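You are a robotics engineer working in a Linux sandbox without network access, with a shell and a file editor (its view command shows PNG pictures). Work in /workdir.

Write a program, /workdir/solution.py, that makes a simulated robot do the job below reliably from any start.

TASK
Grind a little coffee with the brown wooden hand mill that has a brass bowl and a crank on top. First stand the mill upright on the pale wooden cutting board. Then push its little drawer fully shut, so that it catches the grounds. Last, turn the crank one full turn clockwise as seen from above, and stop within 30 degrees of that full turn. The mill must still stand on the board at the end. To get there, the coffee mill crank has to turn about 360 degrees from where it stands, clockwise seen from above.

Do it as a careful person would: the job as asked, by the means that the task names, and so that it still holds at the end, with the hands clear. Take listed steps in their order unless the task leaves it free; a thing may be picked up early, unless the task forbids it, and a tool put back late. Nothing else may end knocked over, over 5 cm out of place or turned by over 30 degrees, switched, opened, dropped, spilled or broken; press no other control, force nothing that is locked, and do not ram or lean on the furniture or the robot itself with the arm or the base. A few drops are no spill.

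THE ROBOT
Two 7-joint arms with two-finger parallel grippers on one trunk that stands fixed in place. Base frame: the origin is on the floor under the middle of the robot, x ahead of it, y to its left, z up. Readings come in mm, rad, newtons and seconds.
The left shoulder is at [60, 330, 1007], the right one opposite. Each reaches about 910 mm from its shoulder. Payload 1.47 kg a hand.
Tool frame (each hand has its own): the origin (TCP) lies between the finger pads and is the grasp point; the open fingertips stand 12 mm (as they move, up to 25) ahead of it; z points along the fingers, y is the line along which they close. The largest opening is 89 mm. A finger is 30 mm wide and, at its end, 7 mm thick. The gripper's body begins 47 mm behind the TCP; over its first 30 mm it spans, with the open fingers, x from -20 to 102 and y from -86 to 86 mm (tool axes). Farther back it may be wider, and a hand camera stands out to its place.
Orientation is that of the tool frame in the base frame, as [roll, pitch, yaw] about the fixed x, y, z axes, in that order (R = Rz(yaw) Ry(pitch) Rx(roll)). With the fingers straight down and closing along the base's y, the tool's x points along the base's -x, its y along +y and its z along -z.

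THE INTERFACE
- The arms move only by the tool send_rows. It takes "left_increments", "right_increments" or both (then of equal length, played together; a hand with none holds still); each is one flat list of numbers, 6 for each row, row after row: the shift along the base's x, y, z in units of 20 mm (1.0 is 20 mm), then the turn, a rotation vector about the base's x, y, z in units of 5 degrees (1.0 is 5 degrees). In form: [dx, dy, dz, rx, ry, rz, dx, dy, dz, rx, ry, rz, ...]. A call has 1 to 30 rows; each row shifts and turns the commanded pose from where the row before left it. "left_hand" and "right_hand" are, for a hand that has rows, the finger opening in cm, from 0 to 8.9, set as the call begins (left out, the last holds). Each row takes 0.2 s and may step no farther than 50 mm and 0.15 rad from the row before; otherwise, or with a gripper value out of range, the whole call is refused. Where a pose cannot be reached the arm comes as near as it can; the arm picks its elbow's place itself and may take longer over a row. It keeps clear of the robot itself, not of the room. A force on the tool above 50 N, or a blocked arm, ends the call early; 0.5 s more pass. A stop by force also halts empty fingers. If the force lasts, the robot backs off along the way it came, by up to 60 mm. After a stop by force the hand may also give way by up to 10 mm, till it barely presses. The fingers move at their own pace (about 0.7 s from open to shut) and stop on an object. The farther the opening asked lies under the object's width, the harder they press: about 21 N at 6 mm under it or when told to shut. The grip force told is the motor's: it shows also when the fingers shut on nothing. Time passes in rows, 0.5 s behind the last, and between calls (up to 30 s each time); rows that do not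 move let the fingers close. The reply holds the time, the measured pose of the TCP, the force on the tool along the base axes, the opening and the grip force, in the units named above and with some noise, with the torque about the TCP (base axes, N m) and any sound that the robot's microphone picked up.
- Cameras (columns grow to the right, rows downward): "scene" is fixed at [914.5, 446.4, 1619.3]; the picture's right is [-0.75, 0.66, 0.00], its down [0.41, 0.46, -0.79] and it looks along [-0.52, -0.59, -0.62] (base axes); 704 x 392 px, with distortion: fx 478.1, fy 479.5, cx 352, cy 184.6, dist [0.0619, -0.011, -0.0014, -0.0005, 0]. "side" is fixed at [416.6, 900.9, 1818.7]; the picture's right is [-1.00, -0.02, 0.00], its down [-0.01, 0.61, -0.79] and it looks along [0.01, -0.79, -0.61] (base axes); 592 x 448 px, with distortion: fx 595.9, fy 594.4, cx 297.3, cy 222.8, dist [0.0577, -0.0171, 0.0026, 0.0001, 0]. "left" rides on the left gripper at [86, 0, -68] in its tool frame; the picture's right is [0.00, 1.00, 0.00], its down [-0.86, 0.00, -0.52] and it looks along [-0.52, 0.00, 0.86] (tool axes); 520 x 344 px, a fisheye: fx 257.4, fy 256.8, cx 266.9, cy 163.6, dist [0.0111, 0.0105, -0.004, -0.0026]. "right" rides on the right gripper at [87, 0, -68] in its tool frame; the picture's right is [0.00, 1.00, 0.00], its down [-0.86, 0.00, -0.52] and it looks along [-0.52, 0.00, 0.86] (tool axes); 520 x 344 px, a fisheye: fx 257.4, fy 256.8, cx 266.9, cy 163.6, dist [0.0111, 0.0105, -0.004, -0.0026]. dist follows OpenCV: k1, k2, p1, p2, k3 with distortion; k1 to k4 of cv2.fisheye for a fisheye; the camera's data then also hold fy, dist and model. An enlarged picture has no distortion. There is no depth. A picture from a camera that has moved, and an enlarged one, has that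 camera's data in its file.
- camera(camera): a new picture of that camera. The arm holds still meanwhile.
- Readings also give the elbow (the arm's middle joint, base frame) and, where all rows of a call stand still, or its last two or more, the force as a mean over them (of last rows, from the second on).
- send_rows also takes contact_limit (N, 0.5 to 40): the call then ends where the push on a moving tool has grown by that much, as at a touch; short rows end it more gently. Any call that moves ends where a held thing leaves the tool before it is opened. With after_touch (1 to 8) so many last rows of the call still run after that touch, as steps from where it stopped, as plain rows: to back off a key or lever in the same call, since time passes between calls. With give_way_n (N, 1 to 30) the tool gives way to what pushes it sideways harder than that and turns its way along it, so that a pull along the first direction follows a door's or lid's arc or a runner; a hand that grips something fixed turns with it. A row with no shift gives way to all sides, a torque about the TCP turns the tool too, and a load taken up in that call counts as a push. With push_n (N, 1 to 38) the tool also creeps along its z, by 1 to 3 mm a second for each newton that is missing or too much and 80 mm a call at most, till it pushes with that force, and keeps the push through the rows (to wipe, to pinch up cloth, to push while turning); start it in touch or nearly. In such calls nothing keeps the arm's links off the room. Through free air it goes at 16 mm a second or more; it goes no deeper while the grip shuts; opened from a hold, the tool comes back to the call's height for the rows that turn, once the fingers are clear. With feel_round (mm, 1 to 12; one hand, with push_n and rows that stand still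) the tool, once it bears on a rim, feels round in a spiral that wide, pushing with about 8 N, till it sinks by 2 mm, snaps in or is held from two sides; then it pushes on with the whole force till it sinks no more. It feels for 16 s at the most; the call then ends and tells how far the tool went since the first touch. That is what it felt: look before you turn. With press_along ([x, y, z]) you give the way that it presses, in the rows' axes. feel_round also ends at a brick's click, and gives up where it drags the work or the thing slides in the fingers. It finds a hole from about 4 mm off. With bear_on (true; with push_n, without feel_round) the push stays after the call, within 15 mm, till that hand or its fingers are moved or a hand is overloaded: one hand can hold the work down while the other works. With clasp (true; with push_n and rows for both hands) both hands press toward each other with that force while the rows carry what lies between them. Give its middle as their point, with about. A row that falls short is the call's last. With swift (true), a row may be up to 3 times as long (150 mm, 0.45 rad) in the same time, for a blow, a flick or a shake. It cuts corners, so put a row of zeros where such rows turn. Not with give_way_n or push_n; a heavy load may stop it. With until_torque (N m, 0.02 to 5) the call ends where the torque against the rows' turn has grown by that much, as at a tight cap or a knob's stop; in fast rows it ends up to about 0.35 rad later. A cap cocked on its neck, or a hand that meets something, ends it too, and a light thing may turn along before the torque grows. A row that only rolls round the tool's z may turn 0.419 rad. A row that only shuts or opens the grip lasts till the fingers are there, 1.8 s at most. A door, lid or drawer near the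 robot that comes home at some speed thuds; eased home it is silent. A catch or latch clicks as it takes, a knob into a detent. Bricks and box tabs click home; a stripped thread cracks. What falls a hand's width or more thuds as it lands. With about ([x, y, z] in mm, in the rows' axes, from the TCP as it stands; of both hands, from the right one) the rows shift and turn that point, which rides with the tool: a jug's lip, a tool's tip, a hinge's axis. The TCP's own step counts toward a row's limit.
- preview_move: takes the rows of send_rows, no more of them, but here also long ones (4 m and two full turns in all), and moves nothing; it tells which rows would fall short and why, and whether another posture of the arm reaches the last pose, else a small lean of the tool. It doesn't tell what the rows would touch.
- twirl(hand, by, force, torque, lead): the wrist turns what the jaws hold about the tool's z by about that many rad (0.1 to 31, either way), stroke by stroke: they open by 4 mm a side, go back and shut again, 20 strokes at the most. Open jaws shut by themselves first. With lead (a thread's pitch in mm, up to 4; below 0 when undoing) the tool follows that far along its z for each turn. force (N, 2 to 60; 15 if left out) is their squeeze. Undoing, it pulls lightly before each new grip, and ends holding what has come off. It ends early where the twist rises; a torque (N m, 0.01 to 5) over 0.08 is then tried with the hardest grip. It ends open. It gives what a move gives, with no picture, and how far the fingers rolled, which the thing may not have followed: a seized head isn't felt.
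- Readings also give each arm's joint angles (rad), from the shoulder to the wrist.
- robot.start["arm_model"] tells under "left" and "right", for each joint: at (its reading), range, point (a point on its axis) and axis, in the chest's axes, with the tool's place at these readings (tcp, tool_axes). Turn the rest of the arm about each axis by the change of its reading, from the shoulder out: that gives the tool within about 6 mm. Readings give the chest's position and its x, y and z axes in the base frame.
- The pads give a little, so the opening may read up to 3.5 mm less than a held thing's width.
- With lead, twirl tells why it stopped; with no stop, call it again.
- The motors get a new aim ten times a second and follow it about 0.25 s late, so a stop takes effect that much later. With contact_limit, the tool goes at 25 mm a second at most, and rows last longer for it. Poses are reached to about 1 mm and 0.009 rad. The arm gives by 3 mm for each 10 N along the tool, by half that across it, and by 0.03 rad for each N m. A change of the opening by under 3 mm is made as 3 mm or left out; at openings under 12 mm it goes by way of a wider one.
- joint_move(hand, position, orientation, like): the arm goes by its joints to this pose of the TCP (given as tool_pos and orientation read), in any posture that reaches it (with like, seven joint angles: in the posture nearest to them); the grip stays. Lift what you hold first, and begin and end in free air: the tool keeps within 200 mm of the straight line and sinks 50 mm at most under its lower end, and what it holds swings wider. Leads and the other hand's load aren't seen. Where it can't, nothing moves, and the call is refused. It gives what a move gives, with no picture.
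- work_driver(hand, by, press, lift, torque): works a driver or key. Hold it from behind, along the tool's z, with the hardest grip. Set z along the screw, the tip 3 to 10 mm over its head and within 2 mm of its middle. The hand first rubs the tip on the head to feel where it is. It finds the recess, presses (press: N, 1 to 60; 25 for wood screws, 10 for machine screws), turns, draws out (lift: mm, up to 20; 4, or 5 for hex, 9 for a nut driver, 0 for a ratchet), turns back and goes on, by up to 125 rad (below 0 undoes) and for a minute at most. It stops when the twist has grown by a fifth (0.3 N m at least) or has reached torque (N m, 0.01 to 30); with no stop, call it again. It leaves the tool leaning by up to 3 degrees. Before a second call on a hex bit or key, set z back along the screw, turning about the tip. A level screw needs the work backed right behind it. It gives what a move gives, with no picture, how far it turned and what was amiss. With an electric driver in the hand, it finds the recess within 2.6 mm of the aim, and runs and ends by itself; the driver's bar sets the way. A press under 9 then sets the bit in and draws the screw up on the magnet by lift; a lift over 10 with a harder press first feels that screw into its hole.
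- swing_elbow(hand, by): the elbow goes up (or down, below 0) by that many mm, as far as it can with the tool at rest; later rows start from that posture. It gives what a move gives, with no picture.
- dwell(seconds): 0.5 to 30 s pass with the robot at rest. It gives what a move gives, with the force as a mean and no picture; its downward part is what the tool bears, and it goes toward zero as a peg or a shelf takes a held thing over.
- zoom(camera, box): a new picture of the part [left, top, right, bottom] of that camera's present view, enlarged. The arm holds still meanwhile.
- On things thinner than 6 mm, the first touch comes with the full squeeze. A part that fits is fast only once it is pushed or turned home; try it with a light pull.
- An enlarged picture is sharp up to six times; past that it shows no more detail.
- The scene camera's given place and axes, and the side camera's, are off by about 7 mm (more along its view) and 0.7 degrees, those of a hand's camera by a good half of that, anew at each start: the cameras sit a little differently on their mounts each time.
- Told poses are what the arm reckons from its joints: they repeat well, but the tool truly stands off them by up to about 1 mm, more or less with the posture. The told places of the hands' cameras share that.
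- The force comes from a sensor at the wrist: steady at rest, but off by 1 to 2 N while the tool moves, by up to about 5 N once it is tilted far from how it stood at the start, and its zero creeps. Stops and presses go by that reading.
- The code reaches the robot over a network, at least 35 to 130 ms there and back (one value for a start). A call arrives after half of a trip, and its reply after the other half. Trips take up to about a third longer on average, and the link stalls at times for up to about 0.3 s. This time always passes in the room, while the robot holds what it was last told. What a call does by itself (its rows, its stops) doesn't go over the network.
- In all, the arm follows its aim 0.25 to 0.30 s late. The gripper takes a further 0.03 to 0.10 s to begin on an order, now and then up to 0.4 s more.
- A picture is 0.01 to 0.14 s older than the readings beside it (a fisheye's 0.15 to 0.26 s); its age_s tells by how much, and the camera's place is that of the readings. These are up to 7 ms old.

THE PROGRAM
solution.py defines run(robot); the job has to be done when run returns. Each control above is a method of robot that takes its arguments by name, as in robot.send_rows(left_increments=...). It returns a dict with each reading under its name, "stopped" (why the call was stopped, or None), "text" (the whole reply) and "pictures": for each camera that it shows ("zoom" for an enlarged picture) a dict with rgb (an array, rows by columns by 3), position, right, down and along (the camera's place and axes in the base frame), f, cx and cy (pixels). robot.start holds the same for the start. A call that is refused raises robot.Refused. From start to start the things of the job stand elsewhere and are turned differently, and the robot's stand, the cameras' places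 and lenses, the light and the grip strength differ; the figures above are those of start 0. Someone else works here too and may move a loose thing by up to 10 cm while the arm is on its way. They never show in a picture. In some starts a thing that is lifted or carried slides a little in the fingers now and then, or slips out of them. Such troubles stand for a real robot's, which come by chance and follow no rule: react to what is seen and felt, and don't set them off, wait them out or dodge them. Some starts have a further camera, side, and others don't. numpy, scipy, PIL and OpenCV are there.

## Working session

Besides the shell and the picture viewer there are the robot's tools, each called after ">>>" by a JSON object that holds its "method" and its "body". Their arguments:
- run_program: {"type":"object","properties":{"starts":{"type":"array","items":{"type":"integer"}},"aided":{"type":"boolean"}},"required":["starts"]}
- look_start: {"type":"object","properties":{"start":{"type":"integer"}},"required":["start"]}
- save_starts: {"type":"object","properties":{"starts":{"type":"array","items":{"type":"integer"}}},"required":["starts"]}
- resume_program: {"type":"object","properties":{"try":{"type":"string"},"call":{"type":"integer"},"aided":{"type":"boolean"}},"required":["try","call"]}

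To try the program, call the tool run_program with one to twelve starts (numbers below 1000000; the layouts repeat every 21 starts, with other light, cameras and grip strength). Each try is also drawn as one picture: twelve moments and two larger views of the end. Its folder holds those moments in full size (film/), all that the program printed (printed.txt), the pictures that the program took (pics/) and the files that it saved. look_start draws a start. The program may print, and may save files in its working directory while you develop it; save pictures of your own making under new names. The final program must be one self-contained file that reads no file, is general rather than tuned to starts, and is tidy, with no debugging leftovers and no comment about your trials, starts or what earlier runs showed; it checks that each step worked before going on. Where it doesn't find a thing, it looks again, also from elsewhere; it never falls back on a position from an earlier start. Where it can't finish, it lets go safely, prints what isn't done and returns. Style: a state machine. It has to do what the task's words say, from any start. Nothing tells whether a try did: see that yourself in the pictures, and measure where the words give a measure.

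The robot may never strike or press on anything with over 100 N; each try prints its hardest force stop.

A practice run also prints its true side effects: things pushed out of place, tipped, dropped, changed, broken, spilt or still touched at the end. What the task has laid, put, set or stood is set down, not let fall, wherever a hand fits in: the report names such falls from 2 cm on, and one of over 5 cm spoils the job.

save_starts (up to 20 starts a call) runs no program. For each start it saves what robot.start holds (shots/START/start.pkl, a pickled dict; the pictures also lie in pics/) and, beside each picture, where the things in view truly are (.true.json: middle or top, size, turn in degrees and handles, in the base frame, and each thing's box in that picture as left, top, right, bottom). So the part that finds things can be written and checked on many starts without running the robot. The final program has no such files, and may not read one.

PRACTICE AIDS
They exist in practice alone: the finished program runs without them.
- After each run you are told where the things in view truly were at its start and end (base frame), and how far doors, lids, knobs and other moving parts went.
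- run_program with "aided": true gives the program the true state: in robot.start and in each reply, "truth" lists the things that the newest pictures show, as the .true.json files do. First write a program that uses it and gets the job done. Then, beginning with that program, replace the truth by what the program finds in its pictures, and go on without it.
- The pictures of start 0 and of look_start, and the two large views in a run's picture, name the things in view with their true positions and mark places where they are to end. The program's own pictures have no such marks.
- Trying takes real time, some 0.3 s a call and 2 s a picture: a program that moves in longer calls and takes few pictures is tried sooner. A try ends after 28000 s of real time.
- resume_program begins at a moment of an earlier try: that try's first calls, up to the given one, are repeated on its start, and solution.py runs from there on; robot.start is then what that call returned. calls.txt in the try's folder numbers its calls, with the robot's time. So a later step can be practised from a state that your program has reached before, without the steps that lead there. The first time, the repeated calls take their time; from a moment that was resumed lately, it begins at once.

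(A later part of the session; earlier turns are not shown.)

```bash
cd /workdir && cat src/c_plan.py
```

```text
# ---------------------------------------------------------------- planning

PINCH_OPENING = 32.0
PINCH_STANDOFF = 45.0
CARRY_Z = WORKTOP_Z + BOARD_THICKNESS + 11
DRAWER_STANDOFF = 20.0
REGRASP_COST = 8.0


class Kinematics:
    """One arm's joints, to judge beforehand how comfortably it reaches a pose."""

    def __init__(self, start, hand):
        model = start["arm_model"][hand]
        chest = make_pose(start["chest position"], np.transpose(start["chest axes"]))
        self.readings = np.array(model["at"])
        self.points = apply(chest, np.array(model["point"]))
        self.axes = unit(model["axis"]) @ chest[:3, :3].T
        self.tool = chest @ make_pose(model["tcp"], np.transpose(model["tool_axes"]))
        self.shoulder = self.points[0]

    def bearing(self, points):
        return np.arctan2(points[..., 1] - self.shoulder[1], points[..., 0] - self.shoulder[0])

    def forward(self, joints):
        """The tool's poses, and how each joint shifts (per 300 mm) and turns them."""
        frame = np.tile(np.eye(4), (len(joints), 1, 1))
        step = frame.copy()
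        points, axes = [], []
        for point, axis, angle in zip(self.points, self.axes, (joints - self.readings).T):
            points.append(frame[:, :3, :3] @ point + frame[:, :3, 3])
            axes.append(frame[:, :3, :3] @ axis)
            step[:, :3, :3] = turn(np.outer(angle, axis))
            step[:, :3, 3] = point - step[:, :3, :3] @ point
            frame = frame @ step
        tool = frame @ self.tool
        effects = np.concatenate([np.cross(axes, tool[:, :3, 3] - points) / 300, axes], -1)
        return tool, effects.transpose(1, 2, 0)

    def postures(self, poses):
        """Joint angles with the elbow up, and whether they reach the poses."""
        joints = np.tile([0, 0.3, 0, 1.5, 0, 1.2, 0], (len(poses), 1))
        joints[:, 0] = self.bearing(poses[:, :3, 3]) * self.axes[0, 2]
        tool, _ = self.forward(joints)
        roll = tool[:, :3, :3].transpose(0, 2, 1) @ poses[:, :3, :3]
        joints[:, 6] = -np.arctan2(roll[:, 1, 0] - roll[:, 0, 1], roll[:, 0, 0] + roll[:, 1, 1])
        for _ in range(12):
            tool, effects = self.forward(joints)
            effects[:, :, 2] = 0
            twist = Rotation.from_matrix(poses[:, :3, :3] @ tool[:, :3, :3].transpose(0, 2, 1)).as_rotvec()
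            miss = np.hstack([(poses - tool)[:, :3, 3] / 300, twist])
            back = effects.transpose(0, 2, 1)
            step = (back @ np.linalg.solve(effects @ back + 2e-3 * np.eye(6), miss[..., None]))[..., 0]
            joints += step / np.maximum(1, np.abs(step).max(1, keepdims=True) / 0.5)
        return wrap(joints), np.linalg.norm(miss, axis=1) < 0.005

    def strain(self, poses):
        """0 for an easy pose, 3 at the end of a joint's useful range, infinite beyond; and the wrist's roll."""
        poses = np.asarray(poses)
        joints, reached = self.postures(poses.reshape(-1, 4, 4))
        elbow, forearm, wrist, roll = joints[:, 3:].T
        loads = np.array([ramp(elbow, 1.15, 0.6), ramp(elbow, 2.2, 2.7), ramp(np.abs(forearm), 0.6, 1.6),
                          ramp(wrist, 0.7, 0.25), ramp(np.abs(roll), 1.6, 2.8)])
        strain = np.where(reached & (loads < 1).all(0), 3 * (loads ** 2).sum(0), np.inf)
        return strain.reshape(poses.shape[:-2]), roll.reshape(poses.shape[:-2])

    def path_strain(self, paths):
        """The worst strain along each path; infinite if the wrist would have to roll past its stop."""
        strain, roll = self.strain(paths)
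        return np.where(np.abs(np.diff(roll)).max(-1) < np.pi, strain.max(-1), np.inf)

    def viewpoint(self, target, back=170.0, height=310.0):
        """A pose from which the hand's camera looks down on this spot of the worktop."""
        azimuth = self.bearing(target)
        position = target - back * heading(azimuth)
        return make_pose((*position[:2], WORKTOP_Z + height), tool_axes(azimuth, 40 * DEG))


def gaps(poses, opening, points):
    """For each tool pose, how near the fingers and how near the rest of the hand come to the points."""
    poses = np.asarray(poses)
    local = (points - poses[..., None, :3, 3]) @ poses[..., :3, :3]
    return [distance_to(blocks(np.eye(4), opening), local).min(-1) for blocks in (finger_blocks, palm_blocks)]


def clear_way(arm, mill, far, near, opening):
    """Three poses from high over the mill to near it, the middle one chosen to keep clear and in reach."""
    back = -heading(arm.bearing(near[:3, 3]))
    ways = [[far, shifted(near, rise * UP + draw * back), near] for rise, draw in product((5, 40, 80, 140, 200), (0, 50))]

    def cost(way):
        poses = subdivide(way, 15, 0.15)
        gap = np.minimum(*gaps(poses, opening, mill.hull()))
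        length = sum(np.linalg.norm(difference(a, b)[0]) for a, b in zip(way, way[1:]))
        return (20 * ramp(min(gap[-1], 30) - gap.min(), 0, 25) + ramp(gap, 40, 0).sum() / 4
                + min(arm.path_strain(poses), 12) + length / 100)

    return min(ways, key=cost)


def rim_pinch(bearing, lean, flip):
    """The tool's pose, in the mill's frame, that pinches the bowl's wall at this bearing."""
    outward = heading(bearing)
    up_wall = UP * np.cos(BOWL_SLOPE) + outward * np.sin(BOWL_SLOPE)
    across = outward * np.cos(BOWL_SLOPE) - UP * np.sin(BOWL_SLOPE)
    axes = np.column_stack([np.cross(up_wall, across), across, -up_wall]) @ turn((0, lean, 0)) @ turn(UP * flip)
    depth = 28 - 13 * abs(np.sin(lean))
    on_wall = outward * (RIM_RADIUS - 1.5 - 4 * np.sin(lean) ** 2) + UP * RIM_Z - 8 * up_wall
    return make_pose(on_wall + axes[:, 2] * ((depth - 8) / np.cos(lean) - SHUT_TIP), axes)


def off_rim(pinch, distance):
    """The pinch (in the mill's frame) drawn back along the bowl's wall."""
    outward = unit(pinch[:3, 1] * [1, 1, 0]) * np.sign(pinch[:2, 1] @ pinch[:2, 3])
    return shifted(pinch, distance * (UP * np.cos(BOWL_SLOPE) + outward * np.sin(BOWL_SLOPE)))


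def rim_pinches(mill):
    """The pinches that keep clear of the crank and the crossbar, and what each costs."""
    options = np.array(list(product(np.arange(0, 360, 15), np.arange(-40, 41, 10), (0, 180)))) * DEG
    pinches = np.array([rim_pinch(*option) for option in options])
    points = unapply(mill.pose, mill.hull(rim=False))
    fingers, palm = gaps([[off_rim(pinch, d) for d in np.linspace(0, PINCH_STANDOFF, 4)] for pinch in pinches],
                         PINCH_OPENING, points)
    gap = np.minimum(fingers, palm).min(1)
    cost = 3 * (options[:, 1] / (40 * DEG)) ** 2 + 2 * ramp(gap, 14, 5)
    return pinches[gap > 5], cost[gap > 5]


def drawer_pushes(mill):
    """Tool poses, in the mill's frame, with the shut fingertips on the pull of the shut drawer."""
    options = np.array(list(product(np.arange(-80, 81, 20), (25, 35, 45, 55, 65), np.arange(-90, 91, 45)))) * DEG
    corners = np.array(list(product((-15, 15), (-7.5, 7.5), [SHUT_TIP])))
    pushes = []
    for aside, tilt, roll in options:
        axes = tool_axes(np.pi / 2 + aside, tilt, roll)
        tips = corners @ axes.T
        weights = np.exp((tips[:, 1] - tips[:, 1].max()) / 2)
        contact = weights @ tips / weights.sum()
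        pushes.append(make_pose((-contact[0], -BOX_HALF - PULL_LENGTH - tips[:, 1].max(), PULL_Z - contact[2]), axes))
    pushes = np.array(pushes)
    _, palm = gaps(pushes, 0.0, unapply(mill.pose, replace(mill, drawer=0.0).hull()))
    lowest = (HAND_CORNERS @ pushes[:, 2, :3].T).min(0) + pushes[:, 2, 3]
    cost = (options[:, 0] / 1.2) ** 2 + ((options[:, 1] - 0.9) / 0.6) ** 2 + (options[:, 2] / 2) ** 2 + 2 * ramp(palm, 20, 8)
    usable = (palm > 8) & (lowest > 3)
    return pushes[usable], cost[usable]


def best_push(arms, worktop, mill, pushes):
    """The cost, hand and tool pose (in the mill's frame) of the easiest way to shut the drawer."""
    poses, costs = pushes
    stroke = make_pose((0, -mill.drawer - DRAWER_STANDOFF, 0))
    paths = mill.pose @ np.stack([stroke @ poses, poses], 1)
    corners = HAND_CORNERS @ paths[:, 0, :3, :3].transpose(0, 2, 1) + paths[:, 0, None, :3, 3]
    room = np.where(corners[..., 2] < WORKTOP_Z + 120, worktop.clearance(corners), np.inf).min(1)
    costs = np.where(room > 5, costs + 2 * ramp(room, 30, 5), np.inf)
    totals = np.array([costs + arms[hand].path_strain(paths) for hand in HANDS])
    hand, index = np.unravel_index(totals.argmin(), totals.shape)
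    return totals.min(), HANDS[hand], poses[index]


def crank_pushes(arm, mill, angles, sense, gap=0.0):
    """Tool poses with the shut fingers behind the knob at each angle (sense 1: clockwise), and the strain."""
    tilts = np.arange(15, 66, 2.5) * DEG

    def on_circle(angle, tilt):
        spot = apply(mill.pose, CRANK_RADIUS * heading(angle) + UP * 194)
        axes = tool_axes(arm.bearing(spot), tilt)
        below = 194 - (CRANK_TOP + 12) - 15 * np.sin(tilt)
        return make_pose(spot + axes[:, 2] * (below / np.cos(tilt) - SHUT_TIP), axes)

    lags = sense * np.arange(10, 50, 0.5) * DEG
    poses, strains = [], []
    for angle in angles:
        strain = arm.strain([on_circle(angle + 0.35 * sense, tilt) for tilt in tilts])[0] + ((tilts - 0.4) / 0.45) ** 2
        tilt = tilts[strain.argmin()]
        behind = [on_circle(angle + lag, tilt) for lag in lags]
        clear = np.minimum(*gaps(behind, 0.0, replace(mill, crank=angle).knob())) > gap
        poses.append(behind[np.argmax(clear)])
        strains.append(strain.min())
    return poses, max(strains)


@dataclass
class Transfer:
    """A way to move the mill in one grip."""
    hand: str
    pinch: np.ndarray   # the tool's pose in the mill's frame
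    route: np.ndarray   # the mill's poses in the air
    goal: np.ndarray    # its pose once set down
    cost: float


def route_between(mill, goal, spin, bulge):
    """The mill's poses along a curve that bulges toward the robot, while it turns by spin."""
    s = np.linspace(0, 1, 17)
    eased = s * s * (3 - 2 * s)
    positions = mill.foot + np.outer(eased, goal[:3, 3] - mill.foot) - np.outer(4 * s * (1 - s), (bulge, 0, 0))
    return np.array([level_pose((x, y, CARRY_Z), mill.yaw + spin * e) for (x, y, _), e in zip(positions, eased)])


def place_cost(worktop, mill, poses):
    """The price of having the mill at these poses: near other things, or near the worktop's edge."""
    points = mill.footprint() @ poses[..., :3, :3].swapaxes(-1, -2) + poses[..., None, :3, 3]
    return (10 * ramp(worktop.clearance(points).min(-1), 35, 0) ** 2
            + 10 * ramp(poses[..., 0, 3] - worktop.edge, 65, 20) ** 2)


def board_goals(arms, worktop, mill, board):
    """Places on the board, square with it, and the cost of the work that remains at each."""
    pushes = drawer_pushes(mill)
    goals = []
    for quarter, along in product(range(4), (0, -18, 18)):
        pose = board.pose @ level_pose((0, along, 0), quarter * np.pi / 2)
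        push = best_push(arms, worktop, replace(mill, pose=pose), pushes)[0] if mill.drawer > DRAWER_SHUT else 0.0
        reach = min(np.linalg.norm((pose[:3, 3] - arm.shoulder)[:2]) for arm in arms.values())
        goals.append((pose, min(push, 2 * REGRASP_COST) + 2 * ramp(reach, 680, 800) + abs(along) / 12
                      + place_cost(worktop, mill, pose)))
    return goals


def relay_goals(worktop, mill, board, finals):
    """Places beside the board where the mill can be taken anew, with an estimate of what remains."""
    side = np.sign(mill.foot[1] - board.middle[1])
    goals = []
    for depth, y, yaw in product((80, 130), board.middle[1] + side * np.arange(150, 400, 40), np.arange(12) * np.pi / 6):
        pose = level_pose((worktop.edge + depth, y, WORKTOP_Z), yaw)
        if board.solid().distance(apply(pose, mill.footprint())).min() > 12:
            remaining = min(cost + 1.5 * np.linalg.norm(difference(pose, final)[1]) for final, cost in finals)
            goals.append((pose, REGRASP_COST + remaining + abs(y - board.middle[1]) / 50 + place_cost(worktop, mill, pose)))
    return goals


def transfers_to(arms, worktop, mill, goals, hand, pinches):
    """The best few transfers by this hand."""
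    arm = arms[hand]
    pinches, costs = pinches
    taking = arm.path_strain(mill.pose @ np.array([[pinch, off_rim(pinch, PINCH_STANDOFF)] for pinch in pinches]))
    order = [i for i in np.argsort(costs + taking)[:80] if np.isfinite(taking[i])]
    if not order or not goals:
        return []
    pinches, costs, taking = pinches[order], costs[order], taking[order]
    ends = np.array([[pinch, off_rim(pinch, PINCH_STANDOFF)] for pinch in pinches])
    leaving = arm.path_strain(np.array([pose @ ends for pose, _ in goals]))
    totals = costs + np.maximum(taking, leaving) + np.array([cost for _, cost in goals])[:, None]
    transfers = []
    for g, p in zip(*np.unravel_index(np.argsort(totals, axis=None)[:30], totals.shape)):
        if not np.isfinite(totals[g, p]):
            break
        goal, remaining = goals[g]
        short = wrap(difference(mill.pose, goal)[1][2])
        for spin in (short, short - np.copysign(2 * np.pi, short)):
            bulges = np.array([0, 30, 60, 100, -30])
            routes = np.array([route_between(mill, goal, spin, bulge) for bulge in bulges])
            risks = place_cost(worktop, mill, routes)
            risks = np.maximum(risks - np.maximum(risks[:, :1], risks[:, -1:]), 0).max(1) + risks.mean(1) + np.abs(bulges) / 200
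            route = routes[risks.argmin()]
            strain = max(arm.path_strain(route @ pinches[p]), taking[p], leaving[g, p])
            transfers.append(Transfer(hand, pinches[p], route, goal, costs[p] + strain + risks.min() + remaining + 0.4 * abs(spin)))
    return [transfer for transfer in transfers if np.isfinite(transfer.cost)]


def plan_transfers(arms, worktop, mill, board, grips):
    """Transfers toward the board, the best first; grips gives each hand's pinches and their costs."""
    finals = board_goals(arms, worktop, mill, board)
    transfers = [t for hand in grips for t in transfers_to(arms, worktop, mill, finals, hand, grips[hand])]
    if min([t.cost for t in transfers], default=np.inf) > REGRASP_COST + 4:
        relays = relay_goals(worktop, mill, board, finals)
        transfers += [t for hand in grips for t in transfers_to(arms, worktop, mill, relays, hand, grips[hand])]
    return sorted(transfers, key=lambda transfer: transfer.cost)
```

```bash
cd /workdir && cat src/d_job.py
```

```text
# ---------------------------------------------------------------- the robot

def other(hand):
    return HANDS[1 - HANDS.index(hand)]


def side_pose(hand, x, y, z, azimuth, tilt):
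    """A pose given for the left hand, mirrored for the right one."""
    side = 1 if hand == "left" else -1
    return make_pose((x, side * y, z), tool_axes(side * azimuth * DEG, tilt * DEG))


class Body:
    """The robot's arms, grippers and hand cameras, with their latest readings."""

    def __init__(self, robot):
        self.robot = robot
        self.readings = dict(robot.start)
        self.arms = {hand: Kinematics(robot.start, hand) for hand in HANDS}
        self.mounts = {hand: np.zeros(6) for hand in HANDS}
        self.worktop_colours = dict.fromkeys(HANDS)
        self.first_views = {hand: View(robot.start["pictures"][hand], self.pose(hand)) for hand in HANDS}

    def call(self, control, **arguments):
        reply = getattr(self.robot, control)(**arguments)
        self.readings.update(reply)
        return reply

    def pose(self, hand):
        axes = Rotation.from_euler("xyz", self.readings[hand + "_orientation"]).as_matrix()
        return make_pose(self.readings[hand + "_tool_pos"], axes)

    def opening(self, hand):
        return self.readings[hand + "_width"]

    def upward_force(self, hand):
        return self.call("dwell", seconds=0.5)[hand + "_wrist_force"][2]

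    def is_at(self, hand, pose, tolerance=6.0):
        shift, twist = difference(self.pose(hand), pose)
        return np.linalg.norm(shift) < tolerance and np.linalg.norm(twist) < tolerance / 100

    def rows(self, hand, poses, step):
        poses = [self.pose(hand), *subdivide([self.pose(hand), *poses], step, min(step / 200, 0.14))]
        steps = [difference(a, b) for a, b in zip(poses, poses[1:])]
        return np.array([[*shift / 20, *twist / (5 * DEG)] for shift, twist in steps])

    def follow(self, hand, poses, step=30.0, **options):
        """Move through the poses in straight rows; tells whether the hand got to the last unstopped."""
        rows = self.rows(hand, poses, step)
        for first in range(0, len(rows), 30):
            increments = {hand + "_increments": rows[first:first + 30].ravel().tolist()}
            if self.call("send_rows", **increments, **options)["stopped"]:
                return False
        return self.is_at(hand, poses[-1])

    def swing(self, hand, pose):
        """Go through free air, high over the worktop, into the arm's easiest posture for this pose."""
        if self.is_at(hand, pose):
            return
        posture = self.arms[hand].postures(pose[None])[0][0]
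        try:
            self.call("joint_move", hand=hand, position=pose[:3, 3].tolist(), like=posture.tolist(),
                      orientation=Rotation.from_matrix(pose[:3, :3]).as_euler("xyz").tolist())
        except self.robot.Refused:
            self.follow(hand, [pose])

    def set_opening(self, hand, opening):
        self.call("send_rows", **{hand + "_increments": [0.0] * 18, hand + "_hand": opening / 10})

    def look(self, hand, at=None):
        """A picture from this hand; enlarged around the points `at`, if they fill little of it."""
        tool, first = self.pose(hand), self.first_views[hand]
        picture = None
        if at is not None:
            pixels = first.project(apply(first.tool, unapply(tool, at)))
            size = np.array(first.colour.shape[1::-1])
            low, high = np.clip([pixels.min(0) - 12, pixels.max(0) + 12], 0, size).astype(int)
            if (high - low).min() > 40 and (high - low).max() < 330:
                picture = self.call("zoom", camera=hand, box=[*low.tolist(), *high.tolist()])["pictures"]["zoom"]
        if picture is None:
            picture = self.call("camera", camera=hand)["pictures"][hand]
        far, opening = self.pose(other(hand)), self.opening(other(hand))
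        parts = (finger_blocks(tool, self.opening(hand)) + palm_blocks(tool, self.opening(hand))[:4]
                 + finger_blocks(far, opening) + palm_blocks(far, opening))
        return View(picture, tool, self.mounts[hand], parts, self.worktop_colours[hand])

    def overview(self, hand):
        """A picture of the whole worktop, which also tells how the camera sits and how it renders colour."""
        self.worktop_colours[hand] = None
        view = self.look(hand)
        mount, support = calibrate_mount([self.first_views[hand], view])
        if support > 0.7:
            self.mounts[hand] = mount
        self.worktop_colours[hand] = view.worktop
        return View(view.picture, view.tool, self.mounts[hand], view.robot_parts, view.worktop)


# ---------------------------------------------------------------- the job

# Poses of the left hand (x, y, z, azimuth and tilt in degrees) from which the worktop is searched.
OVERVIEWS = ((520, 190, 1290, 0, 40), (570, 170, 1350, 0, 45), (500, 330, 1290, 0, 45), (440, 170, 1330, 0, 55))
LOOKOUT = (400, 430, 1290, -30, 55)

PINCHED = (2.5, 18.0)
CRANK_TOLERANCE = 8 * DEG


class State(Enum):
    SURVEY = auto()
    INSPECT = auto()
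    DECIDE = auto()
    REACH = auto()
    LIFT = auto()
    CARRY = auto()
    SET_DOWN = auto()
    LET_GO = auto()
    SHUT_DRAWER = auto()
    TURN_CRANK = auto()
    FINISH = auto()
    DONE = auto()


MOST_VISITS = {State.SURVEY: 8, State.REACH: 12, State.SHUT_DRAWER: 8, State.TURN_CRANK: 8}


class Stuck(Exception):
    """The job cannot be carried on."""


class Job:
    def __init__(self, robot):
        self.body = Body(robot)
        self.hand = "left"
        self.mill = self.board = self.worktop = self.transfer = None
        self.held = None        # the mill's pose in the tool's frame while it is gripped
        self.first_crank = None
        self.pushed_round = 0.0     # how far clockwise the crank should have gone by now
        self.drawer_pushes = 0
        self.drawer_seen_home = False

    def run(self):
        state, visits = State.SURVEY, Counter()
        try:
            while state is not State.DONE:
                visits[state] += 1
                if visits[state] > MOST_VISITS.get(state, 60):
                    raise Stuck(f"too many tries at {state.name}")
                state = getattr(self, state.name.lower())()
        except (Stuck, self.body.robot.Refused) as reason:
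            self.give_up(reason)

    # what is known

    @property
    def turned(self):
        """How far the crank is seen to have gone clockwise."""
        if self.mill is None:
            return 0.0
        return self.pushed_round + wrap(self.first_crank - self.mill.crank - self.pushed_round)

    def on_board(self):
        return self.board.overhang(self.mill) < 8 and self.mill.tilt < 3 * DEG

    def drawer_is_shut(self):
        return self.drawer_seen_home and self.mill.drawer < 4 * DRAWER_SHUT

    def crank_to_go(self):
        return 2 * np.pi - self.turned

    def around_mill(self, margin):
        return Block(self.mill.pose, (-margin, -margin, 0), (margin, margin, 150)).corners()

    def mill_stayed(self, *hands):
        """Look at the mill again; tells whether it still stands about where it did."""
        former = self.mill
        mill = find_mill([self.body.look(hand, self.around_mill(100)) for hand in hands], self.board, former)
        if mill is None:
            return False
        self.mill = mill
        shift, twist = difference(former.pose, mill.pose)
        return (np.linalg.norm(shift) < 12 and np.linalg.norm(twist) < 8 * DEG
                and abs(wrap(mill.crank - former.crank)) < 20 * DEG)

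    # moving about the mill

    def viewpoint(self):
        return self.body.arms[self.hand].viewpoint(self.mill.foot)

    def take_over(self, hand):
        """Bring this hand over the mill, and the other out of its way."""
        self.hand = hand
        self.body.swing(other(hand), side_pose(other(hand), *LOOKOUT))
        self.body.swing(hand, self.viewpoint())

    def way_to(self, near):
        """Poses from the viewpoint to one near the mill that keep the hand clear of the mill."""
        return clear_way(self.body.arms[self.hand], self.mill, self.viewpoint(), near, self.body.opening(self.hand))

    def withdraw(self, *first):
        """Back to the viewpoint, by way of these poses."""
        if first:
            self.body.follow(self.hand, first, 10)
        self.body.follow(self.hand, self.way_to(self.body.pose(self.hand))[-2::-1])
        return State.INSPECT

    def approach(self, near):
        """Go to a pose (in the mill's frame) close to it; tells whether the mill is still there."""
        way = self.way_to(self.mill.pose @ near)
        return self.body.follow(self.hand, way[1:], contact_limit=8) and self.mill_stayed(self.hand)

    # states

    def survey(self):
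        for overview in OVERVIEWS:
            for hand in HANDS:
                self.body.swing(hand, side_pose(hand, *overview))
                if self.body.opening(hand) < FULL_OPENING - 1:
                    self.body.set_opening(hand, FULL_OPENING)
            views = [self.body.overview(hand) for hand in HANDS]
            rough, _ = mill_at(views, rim_places(views, WORKTOP_Z)[0], self.mill)
            board = find_board(views, rough.solids())
            mill = board and find_mill(views, board, rough)
            if mill:
                if self.mill is None:
                    self.first_crank = mill.crank
                self.mill, self.board, self.worktop = mill, board, Worktop(views, mill, board)
                return State.DECIDE
        raise Stuck("the mill or the board was not found")

    def inspect(self):
        self.take_over(self.hand)
        view = self.body.look(self.hand, self.around_mill(125))
        mill = find_mill([view], self.board, self.mill)
        if mill is None:
            return State.SURVEY
        self.mill = mill
        if np.linalg.norm(mill.foot - self.board.middle) < 100:
            board = find_board([view], mill.solids(), self.board)
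            if board is None:
                return State.SURVEY
            self.board = board
        return State.DECIDE

    def decide(self):
        if not self.on_board():
            return State.REACH
        if not self.drawer_is_shut():
            return State.SHUT_DRAWER
        if abs(self.crank_to_go()) > CRANK_TOLERANCE:
            return State.TURN_CRANK
        return State.FINISH

    def reach(self):
        """Choose how to move the mill, and bring the open fingers to either side of its bowl's wall."""
        pinches = rim_pinches(self.mill)
        transfers = plan_transfers(self.body.arms, self.worktop, self.mill, self.board, dict.fromkeys(HANDS, pinches))
        if not transfers:
            raise Stuck("no way to carry the mill to the board is in reach")
        self.transfer = transfers[0]
        self.take_over(self.transfer.hand)
        if not self.mill_stayed(self.hand):
            return State.INSPECT
        self.body.set_opening(self.hand, PINCH_OPENING)
        standoff = off_rim(self.transfer.pinch, PINCH_STANDOFF)
        if not self.approach(standoff):
            return self.withdraw()
        poses = [self.mill.pose @ standoff, self.mill.pose @ self.transfer.pinch]
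        if not (self.body.follow(self.hand, poses, 4, contact_limit=5) and self.mill_stayed(self.hand)):
            return self.withdraw(poses[0])
        return State.LIFT

    def lift(self):
        body, hand = self.body, self.hand
        unloaded = body.upward_force(hand)
        body.set_opening(hand, 0.0)
        self.held = np.linalg.inv(self.transfer.pinch)
        if not PINCHED[0] < body.opening(hand) < PINCHED[1]:
            return State.LET_GO
        self.held = np.linalg.inv(body.pose(hand)) @ self.mill.pose
        raised = level_pose((*self.mill.foot[:2], CARRY_Z + 4), self.mill.yaw)
        body.follow(hand, [raised @ np.linalg.inv(self.held)], 3)
        if unloaded - body.upward_force(hand) < 4:
            return State.SET_DOWN
        return State.CARRY

    def sees_held_mill(self, view):
        """Find how the mill hangs in the fingers; tells whether it is still held well."""
        tool = self.body.pose(self.hand)
        mill, support = fit_mill([view], replace(self.mill, pose=tool @ self.held), ASKEW)
        if support < GOOD_FIT or not PINCHED[0] < self.body.opening(self.hand) < PINCHED[1]:
            return False
        self.mill = replace(self.mill, pose=mill.pose)
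        self.held = np.linalg.inv(tool) @ mill.pose
        shift, twist = difference(self.transfer.pinch, np.linalg.inv(self.held))
        return np.linalg.norm(shift) < 16 and np.linalg.norm(twist) < 15 * DEG

    def carry(self):
        """Check the grip and the board, then move the mill one stretch along its route."""
        body, hand = self.body, self.hand
        view = body.look(hand)
        if not self.sees_held_mill(view):
            return State.SET_DOWN
        lookout = body.look(other(hand), Block(self.board.pose, (-170, -190, 0), (170, 190, 0)).corners())
        board = find_board([view, lookout], self.mill.solids(), self.board)
        if board is not None and board is not self.board:
            self.board = board
            grip = {hand: (np.linalg.inv(self.held)[None], np.zeros(1))}
            transfers = plan_transfers(body.arms, self.worktop, self.mill, board, grip)
            if not transfers:
                return State.SET_DOWN
            self.transfer = replace(transfers[0], pinch=self.transfer.pinch)
        route = self.transfer.route
        if not len(route):
            return State.SET_DOWN
        lengths = np.cumsum(np.linalg.norm(np.diff(route[:, :3, 3], axis=0), axis=1))
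        count = 1 + np.searchsorted(lengths, 130, side="right")
        self.transfer.route = route[count:]
        if body.follow(hand, route[:count] @ np.linalg.inv(self.held), 10):
            return State.CARRY
        return State.SET_DOWN

    def set_down(self):
        """Lower the mill until what is under it takes its weight."""
        body, hand = self.body, self.hand
        if PINCHED[0] < body.opening(hand):
            if self.transfer is not None and not len(self.transfer.route):
                body.follow(hand, [shifted(self.transfer.goal, 6 * UP) @ np.linalg.inv(self.held)], 3, contact_limit=5)
            foot = (body.pose(hand) @ self.held)[:3, 3]
            body.follow(hand, [shifted(body.pose(hand), UP * (WORKTOP_Z - 8 - foot[2]))], 1, contact_limit=6)
            self.mill = replace(self.mill, pose=body.pose(hand) @ self.held)
        return State.LET_GO

    def let_go(self):
        self.body.set_opening(self.hand, PINCH_OPENING)
        pinch, self.held = np.linalg.inv(self.held), None
        return self.withdraw(self.body.pose(self.hand) @ np.linalg.inv(pinch) @ off_rim(pinch, PINCH_STANDOFF))

    def shut_drawer(self):
        cost, hand, push = best_push(self.body.arms, self.worktop, self.mill, drawer_pushes(self.mill))
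        if not np.isfinite(cost):
            return State.REACH
        if hand != self.hand or not self.body.is_at(hand, self.viewpoint(), 30):
            self.hand = hand
            return State.INSPECT
        self.body.set_opening(hand, 0.0)
        standoff = shifted(push, (0, -self.mill.drawer - DRAWER_STANDOFF, 0))
        if not self.approach(standoff):
            return self.withdraw()
        self.drawer_pushes += 1
        home = shifted(push, (0, min(1.0 + self.drawer_pushes, 4.0), 0))
        self.body.follow(hand, [self.mill.pose @ standoff, self.mill.pose @ shifted(home, (0, -10, 0))], 4, contact_limit=25)
        self.body.follow(hand, [self.mill.pose @ home], 1.5, contact_limit=25)
        self.mill = replace(self.mill, drawer=0.0)
        self.body.follow(hand, [self.mill.pose @ shifted(push, (0, -2 * DRAWER_STANDOFF, 0))], 10)
        self.drawer_seen_home = self.mill_stayed(hand) and self.mill.drawer < DRAWER_SHUT * min(self.drawer_pushes, 2)
        return self.withdraw()

    def turn_crank(self):
        """Push the knob round with the shut fingers, and look at it after each quarter turn."""
        body, arms = self.body, self.body.arms
        round_angles = np.arange(8) * np.pi / 4
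        strains = {hand: crank_pushes(arms[hand], self.mill, round_angles, 1)[1] - (hand == self.hand) for hand in HANDS}
        hand = min(HANDS, key=strains.get)
        if hand != self.hand or not body.is_at(hand, self.viewpoint(), 30):
            self.hand = hand
            return State.INSPECT
        body.set_opening(hand, 0.0)
        sense = np.sign(self.crank_to_go())

        def behind_knob():
            return crank_pushes(arms[hand], self.mill, [self.mill.crank], sense, 12)[0][0]

        if not self.approach(np.linalg.inv(self.mill.pose) @ shifted(behind_knob(), 45 * UP)):
            return self.withdraw()
        going = body.follow(hand, [shifted(behind_knob(), 45 * UP), behind_knob()], 5, contact_limit=5)
        while going and sense * self.crank_to_go() > CRANK_TOLERANCE:
            stroke = self.crank_to_go() if abs(self.crank_to_go()) < 110 * DEG else sense * np.pi / 2
            angles = self.mill.crank - stroke * np.linspace(0, 1, 2 + int(abs(stroke) / (10 * DEG)))
            going = body.follow(hand, crank_pushes(arms[hand], self.mill, angles, sense)[0], 5, contact_limit=12)
            self.pushed_round = self.turned + stroke
            self.mill = replace(self.mill, crank=angles[-1])
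            going = self.mill_stayed(hand, other(hand)) and going
        clear = behind_knob()
        if not body.is_at(hand, clear, 25):
            clear = body.pose(hand)
        return self.withdraw(clear, shifted(clear, 45 * UP))

    def finish(self):
        self.body.swing(self.hand, side_pose(self.hand, *LOOKOUT))
        print(f"The mill stands on the board with its drawer shut; the crank went {self.turned / DEG:.0f} degrees.")
        return State.DONE

    def give_up(self, reason):
        try:
            if self.held is not None:
                self.set_down()
                self.let_go()
            elif self.mill is not None:
                self.withdraw()
        except self.body.robot.Refused:
            print("The hand could not be drawn back.")
        known = self.mill is not None
        steps = {"standing the mill on the board": known and self.on_board(),
                 "shutting the drawer": known and self.drawer_is_shut(),
                 "turning the crank once": abs(self.crank_to_go()) < 25 * DEG}
        print(f"Stopped: {reason}. Not done: {', '.join(step for step, done in steps.items() if not done) or 'nothing'}.")


def run(robot):
    Job(robot).run()
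```

```bash
cd /workdir && cat dbg.py && cat tv.py && cat t4.py && cat exp5.py
```

```text
# ================= debugging (never in the final file)
import pickle, time, warnings
np.set_printoptions(precision=1, suppress=True, linewidth=200)
LOG = open('log.txt', 'w'); TRUTH = {}; LOOKS = []; SUMMARY = []
def log(*a): print(*a, file=LOG, flush=True)
def true_mill():
    if 'hand coffee mill' not in TRUTH: return None
    m = TRUTH['hand coffee mill']
    return np.array([*m['centre'][:2], m['foot_top_z'][0], m['yaw'], m.get('tilt') or 0, TRUTH.get('coffee mill drawer', {}).get('now', np.nan), TRUTH.get('coffee mill crank', {}).get('now', np.nan)], float)
def mvec(m): return np.array([*m.foot, m.yaw / DEG, m.tilt / DEG, m.drawer, -m.crank / DEG])
def mdiff(m):
    t = true_mill()
    if t is None or m is None: return None
    d = mvec(m) - t; d[[3, 6]] = (d[[3, 6]] + 180) % 360 - 180
    return d
_call = Body.call
def call(self, control, **a):
    r = _call(self, control, **a); self.n = getattr(self, 'n', 0) + 1
    for t in r.get('truth') or []: TRUTH[t['name']] = t
    if control in ('send_rows', 'joint_move'):
        h = a.get('hand') or ('left' if 'left_increments' in a else 'right')
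        log(f'  #{self.n} {control[:5]} {h} n={len(a.get(h + "_increments", [])) // 6} t={r["time"]:.0f} p', np.array(r[h + '_tool_pos']), 'F', np.array(r[h + '_wrist_force']), 'w', r[h + '_width'], 'q', np.array(r[h + '_joint angles']), r['stopped'] or '', [l for l in r['text'].split('\n') if 'ound' in l or 'short' in l] or '')
    if control == 'dwell': log(f'  #{self.n} dwell', r['left_wrist_force'], r['right_wrist_force'])
    return r
Body.call = call
_look = Body.look
def look(self, hand, at=None):
    v = _look(self, hand, at); v.id = len(LOOKS)
    LOOKS.append(dict(hand=hand, picture=v.picture, tool=v.tool, mount=self.mounts[hand], parts=[(b.pose, b.low, b.high) for b in v.robot_parts], worktop=v.worktop, truth=dict(TRUTH), n=self.n, state=CUR[0]))
    return v
Body.look = look
_follow = Body.follow
def follow(self, hand, poses, step=30.0, **o):
    ok = _follow(self, hand, poses, step, **o)
    if not ok: d = difference(self.pose(hand), poses[-1]); log('  follow False, rest', d[0], d[1] / DEG)
    return ok
Body.follow = follow
SUP = [0]
_refine = refine_mill
def refine_mill(views, mill, board):
    r = _refine(views, mill, board); SUP.append(round(r[1], 2)); return r
_find = find_mill
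def find_mill(views, board, former=None):
    SUP.clear(); m = _find(views, board, former); d = mdiff(m)
    log(f' look{len(LOOKS) - 1} mill', None if m is None else mvec(m), 'err', d, SUP, '' if m is not None else true_mill())
    if m is None: SUMMARY.append('nomill')
    elif d is not None and (np.abs(d) > [4, 4, 4, 3, 3, 4, 8]).any(): SUMMARY.append(f'err{len(LOOKS) - 1}')
    return m
_fb = fit_board
def fit_board(views, board, solids):
    r = _fb(views, board, solids); SUP.append(round(r[1], 2)); return r
_findb = find_board
def find_board(views, solids, former=None):
    SUP.clear(); b = _findb(views, solids, former); t = TRUTH.get('fruit board')
    e = None if b is None or t is None else np.r_[b.middle[:2] - t['centre'][:2], (b.yaw / DEG - t['yaw'] + 90) % 180 - 90]
    log(f' look{len(LOOKS) - 1} board', None if b is None else (b.middle[:2], round(b.yaw / DEG)), 'err', e, SUP, 'same' if b is former else 'NEW')
    if b is None: SUMMARY.append('noboard')
    elif former is not None and b is not former: SUMMARY.append('boardmoved')
    return b
_fm = fit_mill
def fit_mill(*a, **k):
    r = _fm(*a, **k); fit_mill.last = r; return r
_held = Job.sees_held_mill
def held(self, view):
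    ok = _held(self, view); m, s = fit_mill.last; d = difference(self.transfer.pinch, np.linalg.inv(self.held))
    log(f' look{len(LOOKS) - 1} held', ok, mvec(m), 'err', mdiff(m), round(s, 2), 'slid', d[0], d[1] / DEG)
    return ok
Job.sees_held_mill = held
_plan = plan_transfers
def plan_transfers(*a):
    T = _plan(*a)
    for t in T[:1]:
        p = t.pinch; out = unit(p[:3, 1] * [1, 1, 0]) * np.sign(p[:2, 1] @ p[:2, 3])
        log(f" plan {t.hand} cost {t.cost:.1f} bearing {np.arctan2(out[1], out[0]) / DEG:.0f} lean {np.arcsin(p[:3, 2] @ np.cross(UP, out)) / DEG:.0f} goal {t.goal[:3, 3].round()} yaw {np.arctan2(t.goal[1, 0], t.goal[0, 0]) / DEG:.0f}")
    return T
CUR = ['']
def _wrap(name):
    f = getattr(Job, name)
    def g(self):
        CUR[0] = name; log(name.upper(), self.hand, f'turned {self.turned / DEG:.0f}')
        if name not in ('decide', 'inspect', 'let_go'): SUMMARY.append(name[:2].upper())
        return f(self)
    setattr(Job, name, g)
for _s in State:
    if _s is not State.DONE: _wrap(_s.name.lower())
def run(robot):
    job = Job(robot)
    try: job.run()
    finally:
        pickle.dump(LOOKS, open('looks.pkl', 'wb'))
        print(' '.join(SUMMARY), '| overhang', job.mill and round(job.board.overhang(job.mill), 1), 'calls', job.body.n)
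import pickle,sys,time,glob
exec(open('src/a_base.py').read()+open('src/b_vision.py').read()+open('src/c_plan.py').read())
np.set_printoptions(precision=2,suppress=True,linewidth=200)
from mont import mont
def tool(st,h): return make_pose(st[h+'_tool_pos'],Rotation.from_euler('xyz',st[h+'_orientation']).as_matrix())
def draw(view,sets,sc=2,crop=None):
    im=cv2.resize((255*(view.picture['rgb'][...,::-1]/255.)**.7).astype(np.uint8),None,fx=sc,fy=sc,interpolation=cv2.INTER_CUBIC)
    for pts,col in sets:
        for u in (view.project(pts)+.5)*sc-.5: cv2.circle(im,(int(u[0]*16),int(u[1]*16)),20,col,-1,cv2.LINE_AA,4)
    if crop is not None:
        c=(view.project(crop[0])*sc).astype(int); r=crop[1]; im=im[max(0,c[1]-r):c[1]+r,max(0,c[0]-r):c[0]+r]
    return im
def truemill(T):
    m=T['hand coffee mill']; return Mill(level_pose((*m['centre'][:2],m['foot_top_z'][0]),m['yaw']*DEG),T['coffee mill drawer']['now'],-T['coffee mill crank']['now']*DEG)
def merr(m,t): return np.r_[m.foot-t.foot,wrap(m.yaw-t.yaw)/DEG,m.tilt/DEG,m.drawer-t.drawer,wrap(m.crank-t.crank)/DEG]
def load7():
    for s,(st,V,T,mounts) in enumerate(pickle.load(open('c7.pkl','rb'))):
        views=[View(v['pic'],make_pose(*v['pose']),mounts[v['h']],finger_blocks(make_pose(*v['pose']),89)+palm_blocks(make_pose(*v['pose']),89)[:4]) for v in V]
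        views[2].worktop=views[1].worktop; views[3].worktop=views[0].worktop
        yield s,st,views,T
def looks(run):
    L=pickle.load(open(f'{run}/looks.pkl','rb')); out=[]
    for l in L:
        v=View(l['picture'],l['tool'],l['mount'],[Block(*p) for p in l['parts']],l['worktop']); v.truth=l['truth']; v.state=l['state']; v.hand=l['hand']; out.append(v)
    return out
def trueboard(T):
    tb=T['fruit board']; return Board(level_pose((*tb['centre'][:2],944),tb['yaw']*DEG))
def wire(v,m): e=m.edges()[:,0]; return (e[v.shows(e,m.solids())],(0,255,0))
from tv import *
import json
class FakeTop:
    def __init__(s,edge): s.edge=edge
    def clearance(s,p): return np.maximum(s.edge+255-p[...,0],0)
EDGE={0:554,1:557,2:557,3:557,4:506,5:554,6:608,7:506,8:506,9:557,10:557}
def scene(s):
    st=pickle.load(open(f'shots/{s}/start.pkl','rb')); T={}
    for f in glob.glob(f'shots/{s}/pics/*.true.json'):
        j=json.load(open(f))
        for t in (j if isinstance(j,list) else j['things']): T[t['name']]=t
    tb=T['fruit board']; b=Board(level_pose((*tb['centre'][:2],944),tb['yaw']*DEG))
    vs=[View(st['pictures'][h],tool=tool(st,h)) for h in HANDS]
    for v in vs: v.worktop=v.worktop_colour()
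    return st,truemill(T),b,FakeTop(EDGE.get(s) or round((Worktop(vs,truemill(T),b).edge-6)/50)*50+6)
def desc(t,m):
    p=t.pinch; out=unit(p[:3,1]*[1,1,0])*np.sign(p[:2,1]@p[:2,3]); tang=np.cross(UP,out)
    return f"{t.hand} cost {t.cost:.1f} bearing {np.arctan2(out[1],out[0])/DEG:.0f} lean {np.arcsin(p[:3,2]@tang)/DEG:.0f} spin {np.sum(wrap(np.diff(np.arctan2(t.route[:,1,0],t.route[:,0,0]))))/DEG:.0f} goal {t.goal[:3,3].round()} drawerdir {wrap(np.arctan2(t.goal[1,0],t.goal[0,0])-np.pi/2)/DEG:.0f}"
if __name__=='__main__':
  for s in range(21):
    st,m,b,W=scene(s); arms={h:Kinematics(st,h) for h in HANDS}
    t=time.time(); P=rim_pinches(m); t1=time.time()
    TR=plan_transfers(arms,W,m,b,{h:P for h in HANDS})
    print(s,W.edge,m.foot[:2],round(m.yaw/DEG),len(P[0]),desc(TR[0],m) if TR else None,round(t1-t,1),round(time.time()-t1,1),end=' ')
    if TR:
        m2=replace(m,pose=TR[0].goal); c,h,p=best_push(arms,W,m2,drawer_pushes(m2)); print('push',h,round(c,1),'crank',[round(crank_pushes(arms[h],m2,np.arange(0,6.28,.8))[1],1) for h in HANDS])
def run(robot):
    r=robot.send_rows(left_increments=[0.]*18,right_increments=[0.]*18,left_hand=0,right_hand=0)
    print('GRIP',r['left_finger_force'],r['right_finger_force'])
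```

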